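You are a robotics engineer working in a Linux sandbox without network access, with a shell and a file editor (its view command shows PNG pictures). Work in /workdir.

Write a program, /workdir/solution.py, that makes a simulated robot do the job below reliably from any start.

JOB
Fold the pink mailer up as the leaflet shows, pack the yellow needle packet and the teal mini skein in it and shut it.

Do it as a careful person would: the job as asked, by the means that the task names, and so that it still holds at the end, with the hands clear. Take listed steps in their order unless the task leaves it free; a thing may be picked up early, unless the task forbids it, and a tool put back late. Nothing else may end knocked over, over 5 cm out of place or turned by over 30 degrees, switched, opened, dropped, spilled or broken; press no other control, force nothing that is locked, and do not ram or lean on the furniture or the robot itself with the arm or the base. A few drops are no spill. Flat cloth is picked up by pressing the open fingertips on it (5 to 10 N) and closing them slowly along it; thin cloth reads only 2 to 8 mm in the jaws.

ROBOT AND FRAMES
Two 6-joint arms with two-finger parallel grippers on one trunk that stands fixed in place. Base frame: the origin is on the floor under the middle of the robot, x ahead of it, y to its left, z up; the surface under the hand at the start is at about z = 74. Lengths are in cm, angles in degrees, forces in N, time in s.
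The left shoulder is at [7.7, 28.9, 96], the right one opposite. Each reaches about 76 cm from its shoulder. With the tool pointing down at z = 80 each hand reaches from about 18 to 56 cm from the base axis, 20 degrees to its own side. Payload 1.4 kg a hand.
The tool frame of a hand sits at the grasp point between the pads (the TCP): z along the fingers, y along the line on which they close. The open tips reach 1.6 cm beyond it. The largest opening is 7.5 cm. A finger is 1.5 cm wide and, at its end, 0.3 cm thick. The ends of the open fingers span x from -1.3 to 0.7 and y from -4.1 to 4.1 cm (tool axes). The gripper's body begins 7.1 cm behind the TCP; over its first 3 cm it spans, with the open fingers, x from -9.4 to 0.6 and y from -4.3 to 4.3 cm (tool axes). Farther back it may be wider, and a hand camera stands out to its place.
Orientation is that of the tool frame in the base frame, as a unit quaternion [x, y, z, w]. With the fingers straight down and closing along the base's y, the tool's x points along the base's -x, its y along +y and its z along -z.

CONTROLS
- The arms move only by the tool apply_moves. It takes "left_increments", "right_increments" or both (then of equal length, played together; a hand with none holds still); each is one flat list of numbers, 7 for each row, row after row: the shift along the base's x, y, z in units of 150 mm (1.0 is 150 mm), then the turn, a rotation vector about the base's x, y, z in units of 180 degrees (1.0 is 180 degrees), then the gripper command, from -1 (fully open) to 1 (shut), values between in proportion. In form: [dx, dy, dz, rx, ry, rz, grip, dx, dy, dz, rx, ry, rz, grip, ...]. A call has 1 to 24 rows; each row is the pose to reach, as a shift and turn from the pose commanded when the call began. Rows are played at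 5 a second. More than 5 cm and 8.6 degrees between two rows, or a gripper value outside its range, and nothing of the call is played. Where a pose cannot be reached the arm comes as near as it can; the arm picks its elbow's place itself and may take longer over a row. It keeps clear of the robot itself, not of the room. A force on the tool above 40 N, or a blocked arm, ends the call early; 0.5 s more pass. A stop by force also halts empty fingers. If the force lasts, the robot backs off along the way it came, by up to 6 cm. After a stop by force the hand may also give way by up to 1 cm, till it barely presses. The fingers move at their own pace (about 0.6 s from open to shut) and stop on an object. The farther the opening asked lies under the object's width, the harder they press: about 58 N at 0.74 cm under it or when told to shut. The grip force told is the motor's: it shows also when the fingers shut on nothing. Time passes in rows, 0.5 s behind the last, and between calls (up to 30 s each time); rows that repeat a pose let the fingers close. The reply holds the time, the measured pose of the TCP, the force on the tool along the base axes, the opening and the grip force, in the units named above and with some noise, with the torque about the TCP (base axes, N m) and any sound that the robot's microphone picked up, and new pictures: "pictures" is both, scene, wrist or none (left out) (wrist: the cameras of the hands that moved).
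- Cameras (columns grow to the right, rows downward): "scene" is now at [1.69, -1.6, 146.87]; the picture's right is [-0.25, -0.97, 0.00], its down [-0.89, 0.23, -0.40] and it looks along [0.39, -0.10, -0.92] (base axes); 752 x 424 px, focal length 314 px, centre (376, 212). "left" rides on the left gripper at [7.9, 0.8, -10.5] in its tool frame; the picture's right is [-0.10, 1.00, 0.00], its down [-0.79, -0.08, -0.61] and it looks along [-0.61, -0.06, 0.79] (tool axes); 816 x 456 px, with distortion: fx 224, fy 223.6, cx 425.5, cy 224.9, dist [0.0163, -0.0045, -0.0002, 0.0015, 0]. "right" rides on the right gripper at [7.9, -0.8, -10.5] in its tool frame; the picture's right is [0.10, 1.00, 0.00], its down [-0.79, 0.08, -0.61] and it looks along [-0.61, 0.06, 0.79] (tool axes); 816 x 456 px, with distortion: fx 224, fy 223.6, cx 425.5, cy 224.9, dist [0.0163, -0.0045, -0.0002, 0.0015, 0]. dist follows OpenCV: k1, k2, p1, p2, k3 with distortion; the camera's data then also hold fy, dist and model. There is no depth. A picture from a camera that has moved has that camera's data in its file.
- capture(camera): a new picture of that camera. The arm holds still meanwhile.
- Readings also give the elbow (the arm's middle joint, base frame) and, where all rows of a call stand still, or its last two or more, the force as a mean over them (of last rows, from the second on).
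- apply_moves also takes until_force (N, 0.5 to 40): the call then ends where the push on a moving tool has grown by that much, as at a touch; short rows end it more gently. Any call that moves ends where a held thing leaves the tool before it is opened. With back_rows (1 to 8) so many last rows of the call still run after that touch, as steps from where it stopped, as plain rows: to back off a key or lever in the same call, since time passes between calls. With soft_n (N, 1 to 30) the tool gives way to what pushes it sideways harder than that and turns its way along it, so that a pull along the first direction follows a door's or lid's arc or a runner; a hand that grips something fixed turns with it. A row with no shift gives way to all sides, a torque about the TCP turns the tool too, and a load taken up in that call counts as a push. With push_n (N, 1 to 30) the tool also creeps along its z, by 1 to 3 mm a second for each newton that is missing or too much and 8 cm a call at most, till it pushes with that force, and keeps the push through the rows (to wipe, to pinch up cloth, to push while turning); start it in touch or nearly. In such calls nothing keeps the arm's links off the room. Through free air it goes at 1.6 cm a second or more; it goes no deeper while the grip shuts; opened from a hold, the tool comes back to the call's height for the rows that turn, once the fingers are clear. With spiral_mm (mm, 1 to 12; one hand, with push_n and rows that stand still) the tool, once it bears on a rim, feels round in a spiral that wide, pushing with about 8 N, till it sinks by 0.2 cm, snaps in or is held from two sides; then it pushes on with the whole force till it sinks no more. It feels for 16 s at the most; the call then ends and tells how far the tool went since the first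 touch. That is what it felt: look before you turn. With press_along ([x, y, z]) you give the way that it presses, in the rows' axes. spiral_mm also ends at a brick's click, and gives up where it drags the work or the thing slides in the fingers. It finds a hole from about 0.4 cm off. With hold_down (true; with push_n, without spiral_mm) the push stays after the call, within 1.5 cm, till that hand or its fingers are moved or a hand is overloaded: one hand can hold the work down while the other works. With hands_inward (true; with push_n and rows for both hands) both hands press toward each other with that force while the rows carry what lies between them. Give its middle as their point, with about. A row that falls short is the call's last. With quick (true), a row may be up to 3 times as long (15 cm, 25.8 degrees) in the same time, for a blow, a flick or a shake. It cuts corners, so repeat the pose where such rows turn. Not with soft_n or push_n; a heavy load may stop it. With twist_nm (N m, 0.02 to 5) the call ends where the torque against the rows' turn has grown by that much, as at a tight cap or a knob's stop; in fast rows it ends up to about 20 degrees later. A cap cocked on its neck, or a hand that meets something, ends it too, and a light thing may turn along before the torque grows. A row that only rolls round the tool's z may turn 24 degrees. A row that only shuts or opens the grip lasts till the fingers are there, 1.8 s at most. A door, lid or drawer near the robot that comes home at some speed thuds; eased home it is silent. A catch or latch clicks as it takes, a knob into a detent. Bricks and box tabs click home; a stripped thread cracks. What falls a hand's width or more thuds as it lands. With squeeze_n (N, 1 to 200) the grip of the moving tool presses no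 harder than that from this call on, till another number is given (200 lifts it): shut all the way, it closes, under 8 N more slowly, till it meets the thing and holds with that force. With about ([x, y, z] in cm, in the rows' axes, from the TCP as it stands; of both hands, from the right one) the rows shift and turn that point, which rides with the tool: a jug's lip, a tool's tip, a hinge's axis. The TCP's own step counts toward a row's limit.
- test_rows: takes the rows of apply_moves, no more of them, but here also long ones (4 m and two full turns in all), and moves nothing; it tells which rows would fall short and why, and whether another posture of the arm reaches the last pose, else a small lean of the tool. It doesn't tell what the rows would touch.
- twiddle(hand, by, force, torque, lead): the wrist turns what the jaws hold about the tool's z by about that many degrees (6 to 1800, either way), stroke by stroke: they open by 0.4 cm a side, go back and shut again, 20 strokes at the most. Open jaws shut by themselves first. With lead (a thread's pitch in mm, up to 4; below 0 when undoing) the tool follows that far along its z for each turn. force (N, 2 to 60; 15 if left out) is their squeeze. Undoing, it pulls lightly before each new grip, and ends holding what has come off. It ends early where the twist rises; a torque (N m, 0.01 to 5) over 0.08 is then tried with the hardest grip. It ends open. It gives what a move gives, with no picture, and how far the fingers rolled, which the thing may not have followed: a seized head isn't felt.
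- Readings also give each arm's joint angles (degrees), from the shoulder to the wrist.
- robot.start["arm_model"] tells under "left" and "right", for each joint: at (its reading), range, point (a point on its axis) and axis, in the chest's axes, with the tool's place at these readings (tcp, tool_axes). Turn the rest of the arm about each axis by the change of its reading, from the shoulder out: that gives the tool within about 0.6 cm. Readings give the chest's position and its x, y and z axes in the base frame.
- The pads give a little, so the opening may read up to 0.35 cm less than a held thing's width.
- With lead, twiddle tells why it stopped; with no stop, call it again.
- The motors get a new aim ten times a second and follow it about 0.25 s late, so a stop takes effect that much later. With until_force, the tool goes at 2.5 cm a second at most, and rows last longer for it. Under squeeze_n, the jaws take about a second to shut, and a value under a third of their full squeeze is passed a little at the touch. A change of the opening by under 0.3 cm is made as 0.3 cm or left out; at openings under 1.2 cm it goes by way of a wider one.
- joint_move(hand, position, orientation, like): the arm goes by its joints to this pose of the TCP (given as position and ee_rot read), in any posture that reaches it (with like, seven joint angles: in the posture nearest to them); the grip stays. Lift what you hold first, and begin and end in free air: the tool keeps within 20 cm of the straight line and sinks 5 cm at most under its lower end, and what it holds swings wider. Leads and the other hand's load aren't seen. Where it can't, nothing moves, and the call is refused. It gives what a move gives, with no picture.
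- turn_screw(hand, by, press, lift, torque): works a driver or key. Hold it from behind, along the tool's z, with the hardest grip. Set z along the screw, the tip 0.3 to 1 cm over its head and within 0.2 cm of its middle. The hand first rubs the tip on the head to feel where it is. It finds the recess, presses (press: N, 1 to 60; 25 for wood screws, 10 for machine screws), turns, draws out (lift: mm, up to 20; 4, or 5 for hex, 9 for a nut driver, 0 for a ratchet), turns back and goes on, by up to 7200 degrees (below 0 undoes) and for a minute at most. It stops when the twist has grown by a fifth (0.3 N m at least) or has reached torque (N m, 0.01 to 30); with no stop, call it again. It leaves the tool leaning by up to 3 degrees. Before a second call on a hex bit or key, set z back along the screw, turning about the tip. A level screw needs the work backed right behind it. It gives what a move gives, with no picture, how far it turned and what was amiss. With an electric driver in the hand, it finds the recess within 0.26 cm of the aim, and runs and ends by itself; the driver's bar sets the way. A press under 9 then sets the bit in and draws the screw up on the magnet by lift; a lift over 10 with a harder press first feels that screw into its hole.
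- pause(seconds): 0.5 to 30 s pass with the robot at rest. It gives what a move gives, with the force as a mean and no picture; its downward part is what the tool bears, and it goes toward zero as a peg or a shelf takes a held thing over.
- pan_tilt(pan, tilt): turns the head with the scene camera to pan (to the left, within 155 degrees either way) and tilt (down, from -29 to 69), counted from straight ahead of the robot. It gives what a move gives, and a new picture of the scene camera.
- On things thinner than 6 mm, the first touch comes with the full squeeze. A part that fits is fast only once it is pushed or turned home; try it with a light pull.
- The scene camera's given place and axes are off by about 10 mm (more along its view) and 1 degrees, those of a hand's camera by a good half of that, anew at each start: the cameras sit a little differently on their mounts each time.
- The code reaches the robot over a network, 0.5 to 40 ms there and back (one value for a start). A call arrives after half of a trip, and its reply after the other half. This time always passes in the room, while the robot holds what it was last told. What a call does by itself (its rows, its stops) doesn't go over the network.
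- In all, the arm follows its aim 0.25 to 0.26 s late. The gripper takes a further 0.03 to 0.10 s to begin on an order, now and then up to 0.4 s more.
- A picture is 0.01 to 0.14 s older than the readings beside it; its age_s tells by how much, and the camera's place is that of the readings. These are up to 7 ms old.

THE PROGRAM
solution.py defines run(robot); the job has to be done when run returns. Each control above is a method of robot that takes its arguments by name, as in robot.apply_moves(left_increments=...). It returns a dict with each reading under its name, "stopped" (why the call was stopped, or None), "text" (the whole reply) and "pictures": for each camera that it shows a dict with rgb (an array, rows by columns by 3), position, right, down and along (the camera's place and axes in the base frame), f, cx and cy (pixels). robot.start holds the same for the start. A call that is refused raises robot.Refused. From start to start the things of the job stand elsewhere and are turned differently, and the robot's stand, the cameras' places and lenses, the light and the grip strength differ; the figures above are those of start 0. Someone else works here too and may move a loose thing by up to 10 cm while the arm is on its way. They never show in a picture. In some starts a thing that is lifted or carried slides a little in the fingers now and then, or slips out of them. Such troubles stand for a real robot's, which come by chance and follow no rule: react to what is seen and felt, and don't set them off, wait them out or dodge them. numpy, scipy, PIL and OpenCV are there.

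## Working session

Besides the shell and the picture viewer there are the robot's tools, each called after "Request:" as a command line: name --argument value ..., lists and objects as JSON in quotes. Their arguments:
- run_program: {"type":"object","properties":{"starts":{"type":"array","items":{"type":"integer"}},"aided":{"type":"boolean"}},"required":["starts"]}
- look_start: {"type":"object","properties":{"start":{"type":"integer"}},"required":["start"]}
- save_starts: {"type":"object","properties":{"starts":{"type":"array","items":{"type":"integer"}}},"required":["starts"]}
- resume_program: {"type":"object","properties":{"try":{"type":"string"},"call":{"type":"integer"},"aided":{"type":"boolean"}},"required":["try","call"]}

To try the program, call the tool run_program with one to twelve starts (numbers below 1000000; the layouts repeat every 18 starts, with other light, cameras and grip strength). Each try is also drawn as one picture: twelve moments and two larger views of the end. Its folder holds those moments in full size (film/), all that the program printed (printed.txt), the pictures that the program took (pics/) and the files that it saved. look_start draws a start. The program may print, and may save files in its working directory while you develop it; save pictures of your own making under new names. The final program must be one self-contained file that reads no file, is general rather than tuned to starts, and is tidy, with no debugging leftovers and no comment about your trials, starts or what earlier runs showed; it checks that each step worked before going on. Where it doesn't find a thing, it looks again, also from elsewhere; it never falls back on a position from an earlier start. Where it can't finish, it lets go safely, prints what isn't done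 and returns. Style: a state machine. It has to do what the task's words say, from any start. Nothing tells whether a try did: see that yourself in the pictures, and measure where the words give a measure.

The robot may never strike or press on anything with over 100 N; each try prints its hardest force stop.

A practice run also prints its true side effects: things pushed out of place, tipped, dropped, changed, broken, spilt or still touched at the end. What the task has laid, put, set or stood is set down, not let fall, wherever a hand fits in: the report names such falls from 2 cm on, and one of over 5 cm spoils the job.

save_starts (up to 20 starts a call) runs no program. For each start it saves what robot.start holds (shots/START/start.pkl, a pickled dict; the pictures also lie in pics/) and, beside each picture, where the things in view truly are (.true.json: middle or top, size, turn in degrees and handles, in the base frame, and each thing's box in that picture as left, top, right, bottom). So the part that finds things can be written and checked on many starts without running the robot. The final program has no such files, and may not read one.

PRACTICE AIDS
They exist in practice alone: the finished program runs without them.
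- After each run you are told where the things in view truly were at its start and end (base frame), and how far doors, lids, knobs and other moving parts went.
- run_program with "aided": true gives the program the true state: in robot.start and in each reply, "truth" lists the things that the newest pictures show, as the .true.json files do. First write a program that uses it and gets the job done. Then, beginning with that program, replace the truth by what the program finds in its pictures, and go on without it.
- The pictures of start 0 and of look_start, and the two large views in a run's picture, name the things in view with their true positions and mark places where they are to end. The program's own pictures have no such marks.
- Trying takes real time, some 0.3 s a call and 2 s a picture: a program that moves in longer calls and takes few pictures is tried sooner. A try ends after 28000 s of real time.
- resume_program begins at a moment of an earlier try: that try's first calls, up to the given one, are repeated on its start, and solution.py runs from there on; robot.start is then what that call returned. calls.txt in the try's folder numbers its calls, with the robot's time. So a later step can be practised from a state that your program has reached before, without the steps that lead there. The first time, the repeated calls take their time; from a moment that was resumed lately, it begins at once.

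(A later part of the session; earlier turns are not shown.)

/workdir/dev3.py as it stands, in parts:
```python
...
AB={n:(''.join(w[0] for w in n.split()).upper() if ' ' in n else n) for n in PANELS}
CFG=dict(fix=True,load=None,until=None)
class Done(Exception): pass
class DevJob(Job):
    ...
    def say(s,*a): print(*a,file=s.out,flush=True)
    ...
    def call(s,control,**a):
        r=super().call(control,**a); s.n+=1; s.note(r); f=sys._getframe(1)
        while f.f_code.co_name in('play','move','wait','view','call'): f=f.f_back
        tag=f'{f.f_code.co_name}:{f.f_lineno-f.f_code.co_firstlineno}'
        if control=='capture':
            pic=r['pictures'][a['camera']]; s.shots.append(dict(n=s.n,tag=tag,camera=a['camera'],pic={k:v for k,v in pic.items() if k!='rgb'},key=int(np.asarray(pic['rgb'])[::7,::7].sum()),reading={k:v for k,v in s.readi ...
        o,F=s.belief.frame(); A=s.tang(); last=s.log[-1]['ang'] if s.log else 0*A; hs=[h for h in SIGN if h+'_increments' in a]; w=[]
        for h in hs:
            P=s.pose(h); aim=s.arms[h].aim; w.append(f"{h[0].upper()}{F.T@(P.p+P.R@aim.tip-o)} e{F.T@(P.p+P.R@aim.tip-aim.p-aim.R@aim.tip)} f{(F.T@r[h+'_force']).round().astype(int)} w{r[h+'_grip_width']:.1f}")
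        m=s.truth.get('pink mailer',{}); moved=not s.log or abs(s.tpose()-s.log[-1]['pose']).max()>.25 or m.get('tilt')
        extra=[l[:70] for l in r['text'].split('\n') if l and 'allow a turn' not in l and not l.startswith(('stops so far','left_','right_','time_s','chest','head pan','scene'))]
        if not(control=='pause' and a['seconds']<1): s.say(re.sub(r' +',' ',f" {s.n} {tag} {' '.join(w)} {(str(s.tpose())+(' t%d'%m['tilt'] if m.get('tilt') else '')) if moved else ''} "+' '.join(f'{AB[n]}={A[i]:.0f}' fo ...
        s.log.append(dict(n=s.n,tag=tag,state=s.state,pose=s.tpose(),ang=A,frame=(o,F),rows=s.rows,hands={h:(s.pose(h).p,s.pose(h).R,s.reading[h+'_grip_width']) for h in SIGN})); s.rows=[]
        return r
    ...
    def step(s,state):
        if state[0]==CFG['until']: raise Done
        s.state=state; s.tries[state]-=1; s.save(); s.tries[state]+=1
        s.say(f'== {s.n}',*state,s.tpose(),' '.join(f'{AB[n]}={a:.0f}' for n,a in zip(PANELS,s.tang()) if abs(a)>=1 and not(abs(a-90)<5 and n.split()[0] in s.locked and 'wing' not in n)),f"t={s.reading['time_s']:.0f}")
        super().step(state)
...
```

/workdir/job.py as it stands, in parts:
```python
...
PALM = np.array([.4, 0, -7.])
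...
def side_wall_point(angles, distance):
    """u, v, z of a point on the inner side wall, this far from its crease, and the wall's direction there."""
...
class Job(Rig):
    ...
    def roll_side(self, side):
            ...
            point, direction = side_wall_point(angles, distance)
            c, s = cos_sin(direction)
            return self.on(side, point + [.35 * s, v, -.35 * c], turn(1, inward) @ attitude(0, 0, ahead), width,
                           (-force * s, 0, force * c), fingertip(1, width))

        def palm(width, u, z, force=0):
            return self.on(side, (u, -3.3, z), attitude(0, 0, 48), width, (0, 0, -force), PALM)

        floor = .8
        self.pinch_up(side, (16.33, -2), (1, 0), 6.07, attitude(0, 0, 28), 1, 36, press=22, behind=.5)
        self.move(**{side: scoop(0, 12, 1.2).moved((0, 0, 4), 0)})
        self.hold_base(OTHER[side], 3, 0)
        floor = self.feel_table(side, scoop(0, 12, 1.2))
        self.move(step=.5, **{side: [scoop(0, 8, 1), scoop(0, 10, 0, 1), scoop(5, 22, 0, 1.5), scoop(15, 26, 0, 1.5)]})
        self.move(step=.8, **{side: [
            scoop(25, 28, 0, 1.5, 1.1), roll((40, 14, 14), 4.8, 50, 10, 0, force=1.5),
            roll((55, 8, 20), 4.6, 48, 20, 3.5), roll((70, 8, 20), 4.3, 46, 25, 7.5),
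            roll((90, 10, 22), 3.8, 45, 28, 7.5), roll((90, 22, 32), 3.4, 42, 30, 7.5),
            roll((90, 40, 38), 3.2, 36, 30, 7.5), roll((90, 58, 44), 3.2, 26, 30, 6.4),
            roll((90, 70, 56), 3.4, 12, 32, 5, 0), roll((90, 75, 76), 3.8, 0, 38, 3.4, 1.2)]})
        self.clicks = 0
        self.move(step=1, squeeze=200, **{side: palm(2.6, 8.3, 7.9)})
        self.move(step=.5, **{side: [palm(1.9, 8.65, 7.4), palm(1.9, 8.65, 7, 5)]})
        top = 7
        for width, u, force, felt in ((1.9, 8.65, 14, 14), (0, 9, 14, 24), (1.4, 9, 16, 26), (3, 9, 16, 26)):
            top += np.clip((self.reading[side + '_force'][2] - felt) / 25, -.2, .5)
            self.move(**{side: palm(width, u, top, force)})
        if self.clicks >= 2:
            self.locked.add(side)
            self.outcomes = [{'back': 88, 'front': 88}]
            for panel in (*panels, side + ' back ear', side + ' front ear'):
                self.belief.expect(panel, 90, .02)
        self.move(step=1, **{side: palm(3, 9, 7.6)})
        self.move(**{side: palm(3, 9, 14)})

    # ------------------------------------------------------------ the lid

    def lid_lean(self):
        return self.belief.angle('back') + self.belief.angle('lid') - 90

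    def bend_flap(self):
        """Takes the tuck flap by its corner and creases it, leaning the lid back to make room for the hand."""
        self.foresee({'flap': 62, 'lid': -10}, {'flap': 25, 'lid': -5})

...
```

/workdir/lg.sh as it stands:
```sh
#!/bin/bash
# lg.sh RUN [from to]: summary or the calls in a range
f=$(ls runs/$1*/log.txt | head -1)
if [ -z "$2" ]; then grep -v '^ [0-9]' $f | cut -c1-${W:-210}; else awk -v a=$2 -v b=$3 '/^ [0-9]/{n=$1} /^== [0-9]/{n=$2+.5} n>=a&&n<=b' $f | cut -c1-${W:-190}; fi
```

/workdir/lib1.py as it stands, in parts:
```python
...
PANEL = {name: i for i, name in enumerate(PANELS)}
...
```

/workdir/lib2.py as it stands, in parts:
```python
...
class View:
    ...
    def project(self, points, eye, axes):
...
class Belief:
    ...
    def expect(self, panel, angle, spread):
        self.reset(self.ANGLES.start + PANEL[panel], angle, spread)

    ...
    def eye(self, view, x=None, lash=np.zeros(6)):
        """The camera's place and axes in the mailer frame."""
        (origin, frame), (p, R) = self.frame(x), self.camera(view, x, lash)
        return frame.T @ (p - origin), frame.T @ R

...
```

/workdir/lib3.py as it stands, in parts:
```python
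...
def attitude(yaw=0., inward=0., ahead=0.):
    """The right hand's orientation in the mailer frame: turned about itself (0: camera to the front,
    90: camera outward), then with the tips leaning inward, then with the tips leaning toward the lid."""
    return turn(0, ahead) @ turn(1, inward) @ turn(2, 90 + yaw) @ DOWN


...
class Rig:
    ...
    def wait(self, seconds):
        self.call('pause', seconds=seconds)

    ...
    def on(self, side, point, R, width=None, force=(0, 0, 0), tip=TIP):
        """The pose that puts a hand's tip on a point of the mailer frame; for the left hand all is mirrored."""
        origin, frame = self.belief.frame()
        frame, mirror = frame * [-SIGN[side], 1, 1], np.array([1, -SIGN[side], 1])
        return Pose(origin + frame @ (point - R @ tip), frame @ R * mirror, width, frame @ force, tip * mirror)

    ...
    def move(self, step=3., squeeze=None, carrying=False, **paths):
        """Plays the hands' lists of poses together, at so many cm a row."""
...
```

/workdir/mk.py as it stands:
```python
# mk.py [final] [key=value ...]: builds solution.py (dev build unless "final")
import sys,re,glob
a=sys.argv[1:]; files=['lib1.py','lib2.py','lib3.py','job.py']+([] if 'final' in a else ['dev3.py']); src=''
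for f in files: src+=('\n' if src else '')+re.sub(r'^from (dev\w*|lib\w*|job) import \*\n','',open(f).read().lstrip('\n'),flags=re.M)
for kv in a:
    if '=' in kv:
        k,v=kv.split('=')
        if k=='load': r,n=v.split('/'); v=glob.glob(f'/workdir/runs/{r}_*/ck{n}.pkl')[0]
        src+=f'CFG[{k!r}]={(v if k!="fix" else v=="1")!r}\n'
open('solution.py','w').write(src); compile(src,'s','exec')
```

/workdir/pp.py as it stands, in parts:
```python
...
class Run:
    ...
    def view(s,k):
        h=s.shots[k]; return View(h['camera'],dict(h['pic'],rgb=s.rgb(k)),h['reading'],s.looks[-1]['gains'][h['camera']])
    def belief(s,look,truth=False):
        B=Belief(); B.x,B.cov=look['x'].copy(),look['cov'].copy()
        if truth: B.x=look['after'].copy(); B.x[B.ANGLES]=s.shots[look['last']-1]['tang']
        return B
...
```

Request:
resume_program --try "055_start6" --call 199 --aided true

```text
start 6: the program ran to its end; ended at 760 s after 173 calls; force stops 4, the hardest at 43 N; side effects: none; picture: runs/057_start6/film.png
truly, at the start (base frame, cm): pink mailer middle [42.3, -0.2, 74.1], turned -72.0 degrees; yellow needle packet middle [32.3, -41.0, 74.8], turned -42.0 degrees; pink mailer inside top [42.7, -0.1, 74.3], turned -72.0 degrees; teal mini skein middle [47.6, 26.1, 75.7], turned -33.0 degrees; pink mailer left front ear middle [30.3, 8.1, 74.1], turned to -0.0 degrees (shut 90.0, open 0.0); pink mailer right front ear middle [37.4, -14.0, 74.1], turned to -0.0 degrees (shut 90.0, open 0.0); pink mailer left outer wall middle [38.5, 11.7, 74.1], turned to -0.0 degrees (shut 90.0, open 0.0); pink mailer left wall top middle [37.4, 15.0, 74.1], turned to 0.0 degrees (shut 90.0, open 0.0); pink mailer left inner wall middle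 [36.4, 18.3, 74.1], turned to 0.0 degrees (shut 90.0, open 0.0); pink mailer front wall middle [33.8, -3.0, 74.1], turned to 0.0 degrees (shut 90.0, open 0.0); pink mailer right outer wall middle [46.2, -12.1, 74.1], turned to -0.0 degrees (shut 90.0, open 0.0); pink mailer right wall top middle [47.3, -15.4, 74.1], turned to 0.0 degrees (shut 90.0, open 0.0); pink mailer right inner wall middle [48.3, -18.7, 74.1], turned to 0.0 degrees (shut 90.0, open 0.0); pink mailer left back ear middle [47.3, 13.6, 74.1], turned to 0.0 degrees (shut 90.0, open 0.0); pink mailer back wall middle [51.0, 2.6, 74.1], turned to -0.0 degrees (shut 90.0, open 0.0); pink mailer right back ear middle [54.4, -8.5, 74.1], turned to 0.0 degrees (shut 90.0, open 0.0)
truly, at the end (base frame, cm): pink mailer middle [44.1, 0.0, 74.1], turned -90.0 degrees; yellow needle packet middle [32.3, -41.0, 74.8], turned -42.0 degrees; pink mailer inside top [44.5, 0.0, 74.3], turned -90.0 degrees; teal mini skein middle [35.0, 36.5, 75.7], turned 3.0 degrees; pink mailer right inner wall middle [44.1, -11.2, 81.7], turned to 64.8 degrees (shut 90.0, open 0.0); pink mailer right wall top middle [44.1, -13.4, 79.3], turned to 22.7 degrees (shut 90.0, open 0.0); pink mailer left front ear middle [40.6, 9.3, 77.4], turned to 83.4 degrees (shut 90.0, open 0.0); pink mailer left inner wall middle [44.1, 19.4, 74.2], turned to -0.2 degrees (shut 90.0, open 0.0); pink mailer right lid wing middle [51.4, -10.3, 86.2], turned to 21.6 degrees (shut 90.0, open 0.0); pink mailer left lid wing middle [52.2, 10.6, 86.1], turned to 0.0 degrees (shut 90.0, open 0.0); pink mailer right front ear middle [40.6, -9.1, 77.4], turned to 87.0 degrees (shut 90.0, open 0.0); pink mailer right outer wall middle [44.1, -11.3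, 76.6], turned to 50.4 degrees (shut 90.0, open 0.0); pink mailer left wall top middle [44.1, 16.0, 74.2], turned to -0.0 degrees (shut 90.0, open 0.0); pink mailer left outer wall middle [44.1, 12.5, 74.2], turned to 0.3 degrees (shut 90.0, open 0.0); pink mailer left back ear middle [48.0, 9.2, 77.6], turned to 84.9 degrees (shut 90.0, open 0.0); pink mailer right back ear middle [48.0, -9.0, 77.6], turned to 89.4 degrees (shut 90.0, open 0.0)
truly, parts that move: pink mailer left front ear turns from 90 (shut) to 0 (open) degrees: -0 at the start, -0 to 84.1 on the way, 83.4 at the end; pink mailer right front ear turns from 90 (shut) to 0 (open) degrees: -0 at the start, -0 to 153.7 on the way, 87 at the end; pink mailer left outer wall turns from 90 (shut) to 0 (open) degrees: -0 at the start, -0 to 0.5 on the way, 0.3 at the end; pink mailer left wall top turns from 90 (shut) to 0 (open) degrees: 0 at the start, 0 to 0.3 on the way, -0 at the end; pink mailer left inner wall turns from 90 (shut) to 0 (open) degrees: 0 at the start, -0.2 to 0 on the way, -0.2 at the end; pink mailer front wall turns from 90 (shut) to 0 (open) degrees: 0 at the start, 0 to 90.4 on the way, 85.2 at the end; pink mailer right outer wall turns from 90 (shut) to 0 (open) degrees: -0 at the start, -0.2 to 90.4 on the way, 50.4 at the end; pink mailer right wall top turns from 90 (shut) to 0 (open) degrees: 0 at the start, -1.5 to 74.5 on the way, 22.7 at the end
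roll_side right was cut short: stopped in row 7 (right hand): the force on the tool passed its limit at 40 N (the reading
roll_side right was cut short: stopped in row 7 (right hand): the force on the tool passed its limit at 40 N (the reading
roll_side right was cut short: stopped in row 7 (right hand): the force on the tool passed its limit at 43 N (the reading
roll_side right was cut short: stopped in row 7 (right hand): the force on the tool passed its limit at 40 N (the reading
Not done: gave up at the step roll_side right
```

```bash
cd /workdir; ./lg.sh 057 212 234; ./lg.sh 057 | tail -n +5 | head -30
```

```text
 212 feel_table:2 R[23.6 0. 0.2] e[0.4 0.5 -0.6] f[0 -1 1] w0.0 
 213 roll_side:26 R[20.2 -0.7 5.1] e[-0.2 -0.2 0. ] f[3 3 -2] w0.0 RO=11 RT=7 RI=27 
 214 roll_side:27 R[6.9 -0.7 6.3] e[0.4 -1.9 2.9] f[0 -2 1] w6.7 RFE=90 RBE=90 RO=90 RT=43 RI=49 
 215 roll_side:27 R[6.5 0.7 3.1] e[0. -0.5 -0.4] f[0 -2 2] w3.4 RBE=89 RO=88 RT=71 RI=80 
 216 roll_side:34 R[8.4 -3.8 7.5] e[0.1 -0.5 -0.4] f[0 -3 2] w2.6 RT=66 RI=98 
 217 roll_side:35 R[8.7 -3.6 7.3] e[0.1 -0.3 0.3] f[1 -4 9] w1.8 [45.4 -0.1 -89. ] RBE=92 RO=90 RT=68 RI=103 stopped in row 4 (right hand): the held thing left the tool; the comma
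 218 roll_side:35 L[-2.9 -0.3 0.1] e[0.1 -0.3 -0.1] f[-2 -1 19] w0.0 R[8.8 -3.6 7.1] e[0.1 -0.3 0.1] f[1 -11 24] w1.8 RBE=90 RT=74 RI=97 
 219 roll_side:39 R[8.8 -3.7 7.1] e[0.2 -0.4 -0.2] f[0 -5 14] w1.8 
 220 roll_side:39 R[9.2 -3.7 7. ] e[0.2 -0.4 -0.1] f[1 -6 27] w0.8 RT=69 RI=111 
 221 roll_side:39 R[9. -3.6 7.1] e[0. -0.3 -0.1] f[0 -6 22] w1.5 RI=109 
 222 roll_side:39 R[8.6 -3.6 7.1] e[-0.4 -0.3 -0. ] f[-2 -8 26] w3.0 
 223 roll_side:45 R[8.8 -3.4 7.5] e[-0.2 -0.1 -0.1] f[-2 0 -1] w3.1 RT=65 RI=97 
 224 roll_side:46 R[9. -3.4 13.9] e[-0. -0.1 -0.1] f[0 0 0] w3.1 RFE=85 RBE=86 RO=58 RT=41 RI=65 
 225 withdraw:5 R[19.1 -4.4 13.7] e[0.1 0.6 -0.3] f[0 -2 0] w7.5 RT=40 RI=62 
 226 withdraw:5 L[-3.2 -1.2 3.7] e[-0.2 -0.2 -0.3] f[1 2 -1] w0.0 
 227 withdraw:5 L[-7.9 -0.6 10.8] e[0.1 0.4 -0.2] f[0 -1 0] w0.0 
 228 withdraw:5 L[-19.2 -5.3 13.8] e[-0.2 -0.3 -0.2] f[-1 2 0] w7.5 RO=51 
 229 get_in_step:5 
 230 get_in_step:5 
 review err[0.2 0.1 0.5] RBE=89/86 RO=49/51 RT=59/40 RI=44/62 LBE=89/86
 glance err[0.2 0.1 0.4] RBE=89/86 RO=49/51 RT=59/40 RI=44/62 LBE=89/86
roll_side right was cut short: stopped in row 7 (right hand): the force on the tool passed its limit at 40 N (the readings are from
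 BAD review err[0.3 0.1 0.8] RBE=90/86 RO=48/51 RT=56/25 RI=33/63 LBE=89/85
== 261 roll_side right [ 47.4   3.6 -93. ] front=85 back=82 lid=-1 RFE=85 RBE=86 RO=51 RT=25 RI=63 RW=22 LFE=84 LBE=85 t=538
 glance err[0.2 0. 0.6] RBE=90/86 RO=48/51 LBE=89/85
roll_side right was cut short: stopped in row 7 (right hand): the force on the tool passed its limit at 40 N (the readings are from
 review err[0.2 0.1 0.4] RBE=90/86 RT=27/24 LBE=89/85 skein[ 0.8 -0.1 -5. ]
== 288 shift 44.5 [ 49.9   7.3 -95. ] front=85 back=82 lid=-1 RFE=85 RBE=86 RO=51 RT=24 RI=64 RW=22 LFE=84 LBE=85 t=600
 glance err[0.1 0. 0.3] RBE=90/86 RT=27/24 LBE=88/85
 review err[0.2 0.1 0.2] RBE=90/86 RT=27/24 LBE=88/85 skein[ 0.7 -0.1 4. ]
== 303 roll_side right [ 44.4  -0.1 -90. ] front=85 back=80 RFE=85 RBE=86 RO=50 RT=24 RI=64 RW=22 LFE=84 LBE=85 t=619
 glance err[0.2 0.2 0.1] RBE=90/86 RT=27/24 LBE=88/85
roll_side right was cut short: stopped in row 7 (right hand): the force on the tool passed its limit at 43 N (the readings are from
 review err[0.2 0. 0.7] RBE=90/87 RT=41/23 RI=47/65 LBE=88/85 skein[0.7 0. 5. ]
== 330 roll_side right [ 46.2   3.7 -94. ] front=84 back=82 lid=-1 RFE=85 RBE=87 RO=51 RT=23 RI=65 RW=22 LFE=84 LBE=85 t=680
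 glance err[0.1 0. 0.7] RBE=90/87 RT=41/23 RI=47/65 LBE=88/85
roll_side right was cut short: stopped in row 7 (right hand): the force on the tool passed its limit at 40 N (the readings are from
 review err[0.2 0. 0.2] RFE=85/87 RT=43/23 RI=46/65 LBE=88/85
== 357 shift 44.5 [ 48.2   7.8 -97. ] front=85 back=82 lid=-1 RFE=87 RBE=90 RO=51 RT=23 RI=65 RW=22 LFE=83 LBE=85 t=741
 glance err[ 0.1 -0. 0.1] RFE=85/87 RT=43/23 RI=46/65 LBE=88/85
 review err[0.3 0.1 0.3] RFE=85/87 RT=42/23 RI=46/65 LBE=88/85
Not done: gave up at the step roll_side right
== end 372 [ 44.1   0.  -90. ] base=0 front=85 back=80 lid=-1 flap=-0 RFE=87 RBE=89 RO=50 RT=23 RI=65 RW=22 LFE=83 LBE=85 LO=0 LT=-0 LI=-0 LW=0 t=760 cpu=6
```

```bash
cd /workdir && python3 - <<'EOF'
s=open('job.py').read()
old=s[s.index("        self.clicks = 0\n        self.move(step=1, squeeze=200, **{side: palm(2.6"):s.index("    # ------------------------------------------------------------ the lid")]
new='''        self.press_tabs(side)

    def press_tabs(self, side):
        """Presses on the wall's top with the palm while the jaws swing the inner wall home, till both tabs click."""
        def palm(width, force=0, height=0):
            u = min(9.65 - width / 2, 9)
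            return self.on(side, (u, -3.3, top + height), attitude(0, 0, 48), width, (0, 0, -force), PALM)

        top, self.clicks = 7, 0
        self.move(step=1, squeeze=200, **{side: palm(3.7, 0, .9)})
        self.move(step=.5, **{side: [palm(3.7, 0, .4), palm(3.7, 5)]})
        for width, wanted in ((3.7, 22), (2.8, 24), (2, 24), (1.3, 26), (0, 28), (1.4, 30), (0, 32), (1.4, 32)):
            top += np.clip((self.reading[side + '_force'][2] - wanted) / 25, -.4, .4)
            self.move(step=.2, **{side: palm(width, 5)})
            self.wait(3)
            if self.clicks >= 2:
                self.locked.add(side)
                self.outcomes = [{'back': 88, 'front': 88}]
                for panel in ('outer', 'top', 'inner', 'back ear', 'front ear'):
                    self.belief.expect(f'{side} {panel}', 90, .02)
                break
        self.move(step=1, **{side: [palm(2.6, 5), palm(2.6, 0, 1)]})
        self.move(**{side: palm(2.6, 0, 7)})

'''
s=s.replace(old,new)
old=s[s.index("        def palm(width, u, z, force=0):"):s.index("        floor = .8\n")]
s=s.replace(old,"")
open('job.py','w').write(s)
EOF
python3 - <<'EOF'
s=open('/workdir/dev3.py').read()
s=s.replace("        if state[0]==CFG['until']: raise Done\n","        if state[0]==CFG['until'] or s.tries[state]>int(CFG['tries']) and state[0] not in('align','search'): raise Done\n").replace("until=None)","until=None,tries=9)")
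open('/workdir/dev3.py','w').write(s)
EOF
python3 mk.py load=055/199 tries=1
```

```text
(no output)
```

Request:
resume_program --try "055_start6" --call 199 --aided true

```text
start 6: the program ran to its end; ended at 499 s after 42 calls; force stops 1, the hardest at 42 N; side effects: none; picture: runs/058_start6/film.png
truly, at the start (base frame, cm): pink mailer middle [42.3, -0.2, 74.1], turned -72.0 degrees; yellow needle packet middle [32.3, -41.0, 74.8], turned -42.0 degrees; pink mailer inside top [42.7, -0.1, 74.3], turned -72.0 degrees; teal mini skein middle [47.6, 26.1, 75.7], turned -33.0 degrees; pink mailer left front ear middle [30.3, 8.1, 74.1], turned to -0.0 degrees (shut 90.0, open 0.0); pink mailer right front ear middle [37.4, -14.0, 74.1], turned to -0.0 degrees (shut 90.0, open 0.0); pink mailer left outer wall middle [38.5, 11.7, 74.1], turned to -0.0 degrees (shut 90.0, open 0.0); pink mailer left wall top middle [37.4, 15.0, 74.1], turned to 0.0 degrees (shut 90.0, open 0.0); pink mailer left inner wall middle [36.4, 18.3, 74.1], turned to 0.0 degrees (shut 90.0, open 0.0); pink mailer front wall middle [33.8, -3.0, 74.1], turned to 0.0 degrees (shut 90.0, open 0.0); pink mailer right outer wall middle [46.2, -12.1, 74.1], turned to -0.0 degrees (shut 90.0, open 0.0); pink mailer right wall top middle [47.3, -15.4, 74.1], turned to 0.0 degrees (shut 90.0, open 0.0); pink mailer right inner wall middle [48.3, -18.7, 74.1], turned to 0.0 degrees (shut 90.0, open 0.0); pink mailer left back ear middle [47.3, 13.6, 74.1], turned to 0.0 degrees (shut 90.0, open 0.0); pink mailer back wall middle [51.0, 2.6, 74.1], turned to -0.0 degrees (shut 90.0, open 0.0); pink mailer right back ear middle [54.4, -8.5, 74.1], turned to 0.0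 degrees (shut 90.0, open 0.0)
truly, at the end (base frame, cm): pink mailer middle [45.6, -0.2, 74.1], turned -88.0 degrees; yellow needle packet middle [32.3, -41.0, 74.8], turned -42.0 degrees; pink mailer inside top [46.0, -0.2, 74.3], turned -88.0 degrees; teal mini skein middle [35.0, 36.5, 75.7], turned 3.0 degrees; pink mailer right wall top middle [46.0, -13.4, 79.4], turned to 49.0 degrees (shut 90.0, open 0.0); pink mailer right inner wall middle [45.9, -10.4, 80.6], turned to 63.7 degrees (shut 90.0, open 0.0); pink mailer right front ear middle [42.3, -9.5, 77.4], turned to 85.2 degrees (shut 90.0, open 0.0); pink mailer left front ear middle [41.6, 8.9, 77.4], turned to 83.9 degrees (shut 90.0, open 0.0); pink mailer left inner wall middle [44.9, 19.2, 74.2], turned to -0.0 degrees (shut 90.0, open 0.0); pink mailer right lid wing middle [52.7, -10.3, 86.3], turned to 21.8 degrees (shut 90.0, open 0.0); pink mailer left lid wing middle [52.8, 10.6, 86.1], turned to 0.0 degrees (shut 90.0, open 0.0); pink mailer right outer wall middle [46.0, -11.5, 76.6], turned to 51.4 degrees (shut 90.0, open 0.0); pink mailer left wall top middle [45.0, 15.8, 74.2], turned to 0.3 degrees (shut 90.0, open 0.0); pink mailer left outer wall middle [45.1, 12.3, 74.2], turned to 0.0 degrees (shut 90.0, open 0.0); pink mailer left back ear middle [48.9, 9.1, 77.5], turned to 85.6 degrees (shut 90.0, open 0.0); pink mailer right back ear middle [49.6, -9.2, 77.5], turned to 86.1 degrees (shut 90.0, open 0.0)
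truly, parts that move: pink mailer left front ear turns from 90 (shut) to 0 (open) degrees: -0 at the start, -0 to 84.1 on the way, 83.9 at the end; pink mailer right front ear turns from 90 (shut) to 0 (open) degrees: -0 at the start, -0 to 90.1 on the way, 85.2 at the end; pink mailer left outer wall turns from 90 (shut) to 0 (open) degrees: -0 at the start, -0 to -0 on the way, 0 at the end; pink mailer left wall top turns from 90 (shut) to 0 (open) degrees: 0 at the start, 0 to 0.3 on the way, 0.3 at the end; pink mailer left inner wall turns from 90 (shut) to 0 (open) degrees: 0 at the start, 0 to 0 on the way, -0 at the end; pink mailer front wall turns from 90 (shut) to 0 (open) degrees: 0 at the start, 0 to 85 on the way, 84.4 at the end; pink mailer right outer wall turns from 90 (shut) to 0 (open) degrees: -0 at the start, -0.2 to 90.4 on the way, 51.4 at the end; pink mailer right wall top turns from 90 (shut) to 0 (open) degrees: 0 at the start, -0.9 to 91 on the way, 49 at the end
roll_side right was cut short: stopped in row 4 (right hand): the force on the tool passed its limit at 42 N (the reading
```

```bash
cd /workdir && ./lg.sh 058 214 234
```

```text
 214 roll_side:24 R[6.9 -0.7 6.3] e[0.4 -1.9 2.8] f[0 -2 1] w6.7 RFE=90 RBE=90 RO=90 RT=43 RI=50 
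 215 roll_side:24 R[6.6 0.6 3.1] e[0.1 -0.6 -0.4] f[-1 -2 2] w3.4 RO=88 RT=74 RI=75 
 216 press_tabs:7 R[8. -3.6 7.5] e[0.2 -0.3 -0.4] f[0 -2 2] w3.7 [45.2 -0.2 -89. ] RT=70 RI=84 
 217 press_tabs:8 R[8. -3.5 7.1] e[0.2 -0.2 0.1] f[0 -9 20] w3.7 RT=75 RI=79 
 218 press_tabs:11 R[8. -3.5 7.1] e[0.2 -0.2 0.1] f[0 -10 19] w3.7 RT=77 RI=77 
 219 press_tabs:12 RT=83 RI=72 
 220 press_tabs:11 R[8.4 -3.4 6.9] e[0.2 -0.1 0.2] f[0 -10 20] w2.9 RT=88 RI=73 
 221 press_tabs:12 RT=91 RI=71 
 222 press_tabs:11 R[8.7 -3.3 6.8] e[0.1 -0. 0.4] f[4 -11 33] w2.3 RT=89 RI=76 
 223 press_tabs:12 RI=77 
 224 press_tabs:11 R[8.9 -3.2 7.1] e[-0.1 0.1 0.4] f[-3 -1 18] w2.1 [45.4 -0.2 -88. ] RT=84 RI=82 
 225 press_tabs:12 RT=81 RI=87 
 226 press_tabs:11 R[9. -3.3 6.8] e[0. 0. 0.5] f[4 -8 32] w1.9 RI=88 
 227 press_tabs:12 RT=79 RI=90 
 228 press_tabs:11 R[8.8 -3.2 7. ] e[-0.2 0.1 0.6] f[5 -8 23] w1.8 RT=78 RI=92 
 229 press_tabs:12 RT=76 RI=95 
 230 press_tabs:11 R[9.1 -3.1 7.2] e[0.1 0.2 1.1] f[4 -7 18] w0.8 RT=71 RI=109 stopped in row 4 (right hand): the force on the tool passed its limit 
roll_side right was cut short: stopped in row 4 (right hand): the force on the tool passed its limit at 42 N (the readings are from
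 231 back_off:6 R[9. -0.5 7.3] e[-0.1 -0.3 -0.7] f[0 1 -2] w2.4 RT=69 
 232 withdraw:5 R[19.1 -4.5 13.5] e[0.1 0.5 -0.5] f[0 -2 -1] w7.5 lid=-3 
 233 withdraw:5 L[-3.2 -1.2 3.7] e[-0.2 -0.2 -0.3] f[0 2 0] w0.0 lid=-2 RFE=85 RBE=86 RT=49 RI=64 
 234 withdraw:5 L[-8. -0.6 11. ] e[0. 0.4 0. ] f[0 0 -1] w0.0 
```

```bash
cd /workdir && python3 - <<'EOF'
from pp import *
r=Run('055'); L=[l for l in r.looks if l['kind']=='glance']
def rect(l,u0,u1,v0,v1,sc=70,z=.29):
    B=r.belief(l,True); v=r.view(l['first']); U,V=np.meshgrid(np.arange(u0,u1,1/sc),np.arange(v1,v0,-1/sc))
    px=v.project(np.stack([U,V,U*0+z],-1),*B.eye(v)).astype('f4'); im=cv2.remap(v.rgb,px[...,0],px[...,1],cv2.INTER_CUBIC)
    for u in np.arange(np.ceil(u0),u1,.5): x=int((u-u0)*sc); cv2.line(im,(x,0),(x,12),(0,255,0)); cv2.line(im,(x,len(im)//2-5),(x,len(im)//2+5),(0,255,0)); u%1 or cv2.putText(im,f'{u:.0f}',(x+2,24),0,.45,(0,255,0))
    for w in np.arange(np.ceil(v0),v1): y=int((v1-w)*sc); cv2.line(im,(0,y),(12,y),(0,255,0)); cv2.putText(im,f'{w:.0f}',(14,y+4),0,.45,(0,255,0))
    return im
a=rect(L[0],6.5,11,-6,6); b=rect(L[1],20,24.5,-6,6)
cv2.imwrite('v/a.png',np.hstack([a,b])[...,::-1])
EOF
```

```text
(no output)
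```

View /workdir/v/a.png

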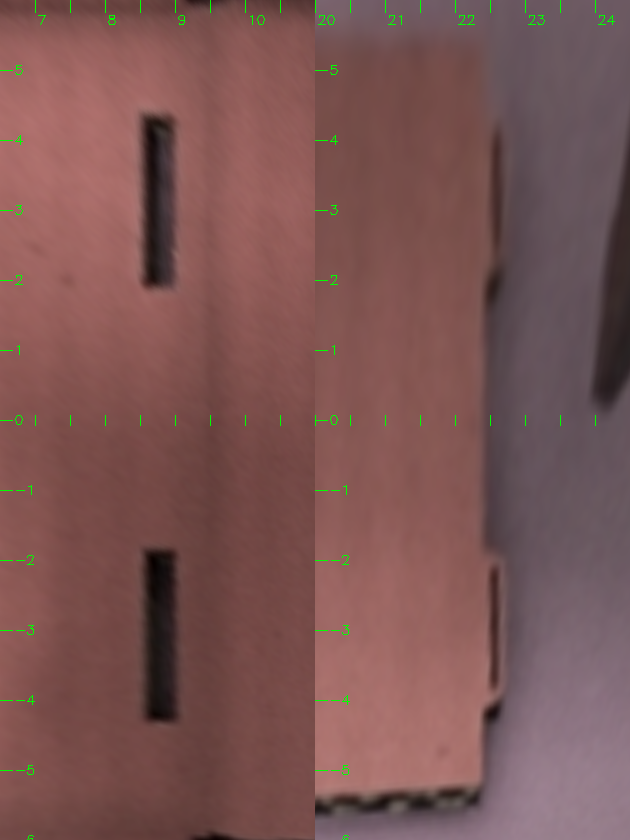

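```bash
cd /workdir && python3 - <<'EOF'
s=open('job.py').read()
old=s[s.index("        top, self.clicks = 7, 0\n"):s.index("        self.move(step=1, **{side: [palm(2.6, 5)")]
new='''        def bear(width, wanted, seconds, squeeze=200):
            nonlocal top
            for _ in range(3):
                excess = self.reading[side + '_force'][2] - wanted
                top += np.clip(excess / 28, -.45, .6)
                self.move(step=.3, squeeze=squeeze, **{side: palm(width, 5)})
                if abs(self.reading[side + '_force'][2] - wanted) < 4:
                    break
            self.wait(seconds)

        top, self.clicks = 7, 0
        self.move(step=1, squeeze=200, **{side: palm(3.7, 0, .9)})
        self.move(step=.5, **{side: [palm(3.7, 0, .4), palm(3.7, 5)]})
        bear(3.5, 21, 6)
        for wanted in (24, 28, 31):
            bear(2.4, 6, .5)
            bear(0, 6, .5, 12)
            bear(0, wanted, 4, 12)
            if self.clicks < 2:
                bear(1.3, wanted, 3)
            if self.clicks >= 2:
                self.locked.add(side)
                self.outcomes = [{'back': 88, 'front': 88}]
                for panel in ('outer', 'top', 'inner', 'back ear', 'front ear'):
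                    self.belief.expect(f'{side} {panel}', 90, .02)
                break
'''
s=s.replace(old,new)
open('job.py','w').write(s)
s=open('dev3.py').read()
s=s.replace("        if not(control=='pause' and a['seconds']<1): s.say(","""        if tag.startswith(('press_tabs','bear')):
            h=s.state[1]; extra.append('tab'+str(np.round(side_wall_point([A[PANEL[h+' '+k]] for k in('outer','top','inner')],6.34)[0][[0,2]]*100).astype(int)))
        if not(control=='pause' and a['seconds']<1): s.say(""")
open('dev3.py','w').write(s)
EOF
python3 mk.py load=055/199 tries=1
```

```text
(no output)
```

Request:
resume_program --try "055_start6" --call 199 --aided true

```text
start 6: the program ran to its end; ended at 782 s after 188 calls; force stops 0; side effects: none; picture: runs/059_start6/film.png
truly, at the start (base frame, cm): pink mailer middle [42.3, -0.2, 74.1], turned -72.0 degrees; yellow needle packet middle [32.3, -41.0, 74.8], turned -42.0 degrees; pink mailer inside top [42.7, -0.1, 74.3], turned -72.0 degrees; teal mini skein middle [47.6, 26.1, 75.7], turned -33.0 degrees; pink mailer left front ear middle [30.3, 8.1, 74.1], turned to -0.0 degrees (shut 90.0, open 0.0); pink mailer right front ear middle [37.4, -14.0, 74.1], turned to -0.0 degrees (shut 90.0, open 0.0); pink mailer left outer wall middle [38.5, 11.7, 74.1], turned to -0.0 degrees (shut 90.0, open 0.0); pink mailer left wall top middle [37.4, 15.0, 74.1], turned to 0.0 degrees (shut 90.0, open 0.0); pink mailer left inner wall middle [36.4, 18.3, 74.1], turned to 0.0 degrees (shut 90.0, open 0.0); pink mailer front wall middle [33.8, -3.0, 74.1], turned to 0.0 degrees (shut 90.0, open 0.0); pink mailer right outer wall middle [46.2, -12.1, 74.1], turned to -0.0 degrees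 (shut 90.0, open 0.0); pink mailer right wall top middle [47.3, -15.4, 74.1], turned to 0.0 degrees (shut 90.0, open 0.0); pink mailer right inner wall middle [48.3, -18.7, 74.1], turned to 0.0 degrees (shut 90.0, open 0.0); pink mailer left back ear middle [47.3, 13.6, 74.1], turned to 0.0 degrees (shut 90.0, open 0.0); pink mailer back wall middle [51.0, 2.6, 74.1], turned to -0.0 degrees (shut 90.0, open 0.0); pink mailer right back ear middle [54.4, -8.5, 74.1], turned to 0.0 degrees (shut 90.0, open 0.0)
truly, at the end (base frame, cm): pink mailer middle [35.3, 0.0, 74.1], turned -86.0 degrees; yellow needle packet middle [32.3, -41.0, 74.8], turned -42.0 degrees; pink mailer inside top [35.7, 0.1, 74.3], turned -86.0 degrees; teal mini skein middle [35.0, 36.5, 75.7], turned 3.0 degrees; pink mailer left lid wing middle [39.5, 10.7, 86.3], turned to 22.0 degrees (shut 90.0, open 0.0); pink mailer left wall top middle [34.7, 9.0, 80.5], turned to 90.2 degrees (shut 90.0, open 0.0); pink mailer right lid wing middle [39.3, -8.0, 86.2], turned to 88.2 degrees (shut 90.0, open 0.0); pink mailer right wall top middle [35.9, -9.0, 80.5], turned to 89.2 degrees (shut 90.0, open 0.0); pink mailer left outer wall middle [34.7, 9.4, 77.3], turned to 89.6 degrees (shut 90.0, open 0.0); pink mailer left inner wall middle [34.7, 8.7, 77.3], turned to 89.2 degrees (shut 90.0, open 0.0); pink mailer right outer wall middle [35.9, -9.3, 77.3], turned to 89.6 degrees (shut 90.0, open 0.0); pink mailer right inner wall middle [35.8, -8.6, 77.4], turned to 90.2 degrees (shut 90.0, open 0.0); pink mailer tuck flap middle [38.5, 0.2, 93.2], turned to 62.5 degrees (shut 90.0, open 0.0); pink mailer lid middle [41.1, 0.4, 86.2], turned to -0.2 degrees (shut 90.0, open 0.0); pink mailer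 front wall middle [29.5, -0.3, 77.3], turned to 91.0 degrees (shut 90.0, open 0.0); pink mailer back wall middle [41.1, 0.4, 77.3], turned to 90.6 degrees (shut 90.0, open 0.0)
truly, parts that move: pink mailer left front ear turns from 90 (shut) to 0 (open) degrees: -0 at the start, -0 to 90 on the way, 89.5 at the end; pink mailer right front ear turns from 90 (shut) to 0 (open) degrees: -0 at the start, -0 to 90 on the way, 89.5 at the end; pink mailer left outer wall turns from 90 (shut) to 0 (open) degrees: -0 at the start, -1.6 to 90.4 on the way, 89.6 at the end; pink mailer left wall top turns from 90 (shut) to 0 (open) degrees: 0 at the start, -4.6 to 98.1 on the way, 90.2 at the end; pink mailer left inner wall turns from 90 (shut) to 0 (open) degrees: 0 at the start, 0 to 108.3 on the way, 89.2 at the end; pink mailer front wall turns from 90 (shut) to 0 (open) degrees: 0 at the start, 0 to 91.2 on the way, 91 at the end; pink mailer right outer wall turns from 90 (shut) to 0 (open) degrees: -0 at the start, -0.2 to 90.4 on the way, 89.6 at the end; pink mailer right wall top turns from 90 (shut) to 0 (open) degrees: 0 at the start, -1.4 to 90.7 on the way, 89.2 at the end
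```

```bash
cd /workdir && ./lg.sh 059; grep "bear\|press_tabs" runs/059_start6/log.txt | cut -c1-140; n=$(grep "bend_wing left" runs/059_start6/log.txt | head -1| awk '{print $2}'); ./lg.sh 059 $n 400
```

```text
== 199 roll_side right [ 45.1   0.  -90. ] front=85 back=82 lid=-1 RFE=85 RBE=86 RW=22 LFE=84 LBE=86 t=404
 glance err[0.1 0.1 0.1] RBE=89/86 LBE=90/86
 review err[0.1 0.1 0.6] LBE=89/86
== 252 roll_side left [ 45.8   0.  -89. ] front=88 back=87 lid=-2 RW=22 LFE=84 LBE=86 t=512
 glance err[0. 0.1 0.7] LBE=89/86
 review err[0.2 0.1 0.3] 
== 314 bend_flap [ 46.9  -0.5 -87. ] front=89 back=89 lid=-2 RW=22 t=642
 glance err[0.1 0.1 0.2] 
 glance err[0. 0.1 0.1] front=88/90
 review err[0.3 0.1 0.6] front=88/90 back=89/91 lid=-6/-9 packet[ 0.8 -0.6 -3. ] skein[ 0.8 -0.1 -3. ]
== 338 bend_wing right [ 36.2   0.1 -90. ] front=90 back=91 lid=-9 flap=63 RW=22 t=682
 glance err[0.2 0.1 0.4] front=88/90 lid=-6/-9
 glance err[0.2 0. 0.3] lid=-7/-9
 review err[0.2 0.1 0. ] front=88/90 packet[ 1. -0.7 -3. ] skein[ 0.8 -0.1 -5. ]
== 361 bend_wing left [ 36.   0. -90.] front=90 back=89 lid=-12 flap=63 RW=89 t=729
 glance err[ 0.1 -0. 0.2] front=88/90
 glance err[-0. -0.1 -0. ] front=88/90
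 review err[ 0.2 0.1 -0.3] front=88/91 skein[ 0.9 -0.5 -10. ]
== end 387 [ 35.3   0.  -86. ] base=0 front=91 back=91 lid=-0 flap=62 RFE=90 RBE=90 RO=90 RT=89 RI=90 RW=88 LFE=90 LBE=90 LO=90 LT=90 LI=89 LW=22 t=782 cpu=4
 216 press_tabs:17 R[8. -3.9 7.4] e[0.2 -0.6 -0.5] f[0 -2 1] w3.7 RT=67 RI=86 tab[588 113]
 217 press_tabs:18 R[8. -3.7 7.1] e[0.2 -0.4 0.1] f[1 -10 22] w3.7 [45.4 -0.1 -89. ] RBE=90 RT=71 RI=83 tab[592 102]
 218 bear:5 R[8.1 -3.5 7.3] e[0.2 -0.2 0.2] f[1 -8 13] w3.4 RBE=92 RO=90 RI=85 tab[612 86]
 219 bear:5 R[8.1 -3.5 7. ] e[0.2 -0.2 0.3] f[1 -13 25] w3.4 RT=75 RI=82 tab[613 83]
 220 bear:8 back=84 RBE=91 RT=90 RI=68 tab[616 65]
 221 bear:5 R[8.6 -3.4 7.3] e[0.1 -0.1 0.1] f[-1 -1 3] w2.4 [45.5 -0.1 -88. ] back=83 RBE=89 RT=77 RI=89 stopped in row 3 (right hand): the 
 222 bear:5 L[-3. -0.3 0.1] e[0. -0.3 -0.1] f[-2 -1 18] w0.0 R[8.5 -3.5 7.2] e[0. -0.2 -0. ] f[-1 1 7] w2.4 RT=78 RI=88 tab[708 50]
 224 bear:5 R[8.9 -3.4 7.3] e[-0.1 -0.1 0. ] f[-1 1 6] w1.9 RI=92 tab[754 38]
 226 bear:5 R[8.9 -3.4 7.1] e[-0.1 -0.1 0.2] f[4 -10 26] w1.9 tab[755 38]
 227 bear:8 tab[756 38]
 228 bear:5 R[8.9 -3.4 7.1] e[-0.1 -0.1 0.3] f[2 -5 19] w1.6 RBE=91 RO=90 RT=73 RI=99 tab[773 37]
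 229 bear:5 R[8.9 -3.4 7. ] e[-0.1 -0.1 0.3] f[4 -8 29] w1.6 tab[776 37]
 230 bear:5 R[8.9 -3.4 7.1] e[-0.1 -0.1 0.3] f[1 -2 18] w1.6 tab[781 37]
 231 bear:8 RI=101 tab[789 37]
 232 bear:5 R[8.5 -3.4 7.3] e[0. -0.1 -0. ] f[0 0 2] w2.5 RBE=89 tab[790 38]
 234 bear:5 R[8.9 -3.4 7.3] e[-0.1 -0.1 0.1] f[-4 2 7] w1.6 RT=74 RI=98 tab[777 38]
 236 bear:5 R[8.9 -3.4 7.1] e[-0.1 -0.1 0.3] f[2 -8 26] w1.6 tab[779 37]
 237 bear:8 tab[780 38]
 238 bear:5 R[9. -3.3 7. ] e[-0. 0. 0.4] f[2 -11 21] w1.3 RT=80 RI=99 heard: click, click | tab[856 23]
 239 bear:5 R[9. -3.3 6.9] e[-0. 0. 0.5] f[3 -13 27] w1.3 front=88 RT=84 RI=96 tab[857 18]
 240 bear:8 RT=91 RI=90 tab[869 10]
 241 press_tabs:32 R[8.3 -3.2 7.6] e[-0. 0.1 0.2] f[0 0 -1] w2.6 RI=89 tab[855 10]
 242 press_tabs:33 R[8.2 -3. 13.8] e[-0.2 0.3 0.4] f[0 0 0] w2.6 lid=-5 tab[855 11]
 269 press_tabs:17 L[-7.7 -3.6 7.7] e[0.1 -0.3 -0.2] f[0 -2 2] w3.7 LI=54 tab[562 86]
 270 press_tabs:18 L[-7.7 -3.5 7. ] e[0.1 -0.2 -0. ] f[-1 -4 12] w3.7 LI=56 tab[582 74]
 271 bear:5 L[-7.9 -3.5 6.8] e[0. -0.2 0.2] f[-1 -10 20] w3.4 LI=58 tab[604 63]
 272 bear:8 tab[603 63]
 273 bear:5 L[-8.3 -3.3 7.2] e[0.2 -0. 0. ] f[-1 -3 4] w2.3 LT=86 LI=79 stopped in row 3 (left hand): the held thing left the tool; the comm
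 274 bear:5 L[-8.3 -3.3 7.2] e[0.1 -0. 0. ] f[0 0 2] w2.2 R[2.9 -0.4 0.2] e[-0.1 -0.4 -0. ] f[3 0 18] w0.0 LT=85 LI=81 tab[708 39]
 275 bear:5 L[-8.4 -3.3 7. ] e[0.1 -0. 0. ] f[-1 -2 14] w2.2 tab[709 39]
 276 bear:5 L[-8.3 -3.3 7.2] e[0.1 0. -0.1] f[0 0 1] w2.2 tab[710 39]
 278 bear:5 L[-8.6 -3.3 7.2] e[0.4 0. 0. ] f[5 2 3] w2.1 LT=83 LI=84 tab[722 38]
 280 bear:5 L[-8.7 -3.3 7. ] e[0.3 -0. 0.3] f[2 -3 18] w2.0 tab[723 38]
 281 bear:5 L[-8.7 -3.3 6.9] e[0.3 -0. 0.4] f[-1 -7 24] w2.0 tab[722 39]
 282 bear:8 tab[723 38]
 283 bear:5 L[-8.8 -3.1 7.3] e[0.2 0.2 0.8] f[-2 -5 11] w1.3 LO=90 LT=69 LI=107 stopped in row 3 (left hand): the held thing left the tool; 
 284 bear:5 L[-8.9 -3.1 6.9] e[0.1 0.2 0.4] f[-6 -16 31] w1.3 R[2.8 -0.3 0.1] e[-0.2 -0.3 -0.1] f[4 -3 18] w0.0 tab[821 36]
 285 bear:5 L[-8.9 -3.1 7.1] e[0.1 0.2 0.4] f[-2 -6 16] w1.3 [46.3 -0.3 -89. ] tab[821 37]
 286 bear:5 L[-8.9 -3.1 6.8] e[0.1 0.2 0.3] f[-6 -16 31] w1.3 tab[822 36]
 287 bear:8 tab[822 36]
 288 bear:5 L[-8.3 -2.9 7.3] e[0.2 0.4 0.2] f[0 2 4] w2.4 tab[823 37]
 290 bear:5 L[-8.8 -2.9 7.3] e[0.2 0.4 0.2] f[0 0 10] w1.2 LT=69 LI=107 tab[824 37]
 292 bear:5 L[-8.8 -2.9 7. ] e[0.2 0.4 0.4] f[-4 -9 25] w1.2 tab[826 36]
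 293 bear:8 tab[829 36]
 294 bear:5 L[-8.8 -2.9 7. ] e[0.2 0.4 0.5] f[-3 -9 25] w1.4 tab[845 35]
 295 bear:8 tab[845 35]
 296 bear:5 L[-8.2 -2.9 7.3] e[0.3 0.4 0.2] f[0 3 3] w2.4 tab[844 36]
 298 bear:5 L[-8.8 -2.9 7.3] e[0.2 0.4 0.2] f[1 1 5] w0.9 LT=72 tab[869 32]
 300 bear:5 L[-8.9 -3. 7. ] e[0.1 0.3 0.4] f[-2 -6 22] w0.9 LT=73 LI=107 tab[868 31]
 301 bear:5 L[-8.9 -2.9 6.9] e[0.1 0.4 0.5] f[-3 -14 30] w0.9 LT=80 LI=100 heard: click, click | tab[868 22]
 302 bear:8 tab[868 22]
 303 press_tabs:32 L[-8.4 -3.2 7.2] e[-0. 0.1 -0.1] f[1 1 -1] w2.6 LT=90 LI=89 tab[856 11]
 304 press_tabs:33 L[-8.1 -3.1 13.2] e[0.2 0.2 -0.1] f[0 -1 -1] w2.6 tab[856 11]
== 361 bend_wing left [ 36.   0. -90.] front=90 back=89 lid=-12 flap=63 RW=89 t=729
 362 hold_tray:5 R[2.7 -5.8 10.1] e[0.1 0.1 0.1] f[1 -2 0] w4.0 
 glance err[ 0.1 -0. 0.2] front=88/90
 365 hold_tray:7 R[2.8 -6.2 3. ] e[0.2 -0.3 -0.2] f[0 0 1] w4.0 
 366 hold_tray:8 R[2.7 -6. 3.1] e[0.1 -0.1 -0.1] f[2 0 4] w0.2 
 367 hold_tray:13 R[2.7 -6.1 3. ] e[0.1 -0.2 -0.2] f[-1 1 12] w0.2 
 368 bend_wing:12 L[-16.9 9.1 11.5] e[-0.2 -0. -0.2] f[0 -2 0] w5.4 
 glance err[-0. -0.1 -0. ] front=88/90
 371 bend_wing:14 L[-11.9 8.3 10. ] e[-0. -0.4 -0.2] f[-1 1 -1] w5.4 
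 372 bend_wing:15 L[-4.8 5.8 11.9] e[-0.4 0.4 0.9] f[-13 -3 15] w2.1 [35.7 -0.6 -93. ] front=91 lid=6 LW=20 
 373 bend_wing:15 L[-4.8 7. 12.4] e[-0.4 1.6 1.4] f[-5 -2 2] w1.6 [35.7 -0.7 -94. ] lid=-2 LW=14 stopped in row 1 (left hand): the held thing left the tool; the comman
 374 bend_wing:15 L[-4.6 6.6 12.2] e[-0.1 1.3 1.1] f[-16 2 17] w1.6 R[3.1 -6.2 2.9] e[0.6 -0.5 -0.3] f[8 -4 25] w0.2 
 375 bend_wing:16 
 376 bend_wing:17 L[-9. 3.9 11.6] e[0.2 0.8 -0. ] f[1 0 1] w5.5 [35. 0.2 -88. ] lid=10 LW=21 
 377 bend_wing:18 L[-16.6 4.3 13.7] e[0.2 0.6 -0.3] f[0 -2 0] w5.5 back=91 lid=2 
 378 withdraw:5 L[-18.6 -5.1 13.9] e[0.4 -0.1 -0.1] f[-1 -2 0] w7.5 
 379 withdraw:5 R[2.4 -5.9 3.2] e[-0.1 -0.2 -0. ] f[0 0 1] w4.0 
 380 withdraw:5 R[2.1 -5.4 10.3] e[-0.4 0.2 0.3] f[0 0 -1] w4.0 
 381 withdraw:5 R[19. -5. 13.9] e[0. -0. -0.1] f[1 -2 0] w7.5 [35.3 0. -86. ] lid=-0 
 382 get_in_step:5 
 383 get_in_step:5 
 review err[ 0.2 0.1 -0.3] front=88/91 skein[ 0.9 -0.5 -10. ]
== end 387 [ 35.3   0.  -86. ] base=0 front=91 back=91 lid=-0 flap=62 RFE=90 RBE=90 RO=90 RT=89 RI=90 RW=88 LFE=90 LBE=90 LO=90 LT=90 LI=89 LW=22 t=782 cpu=4
```

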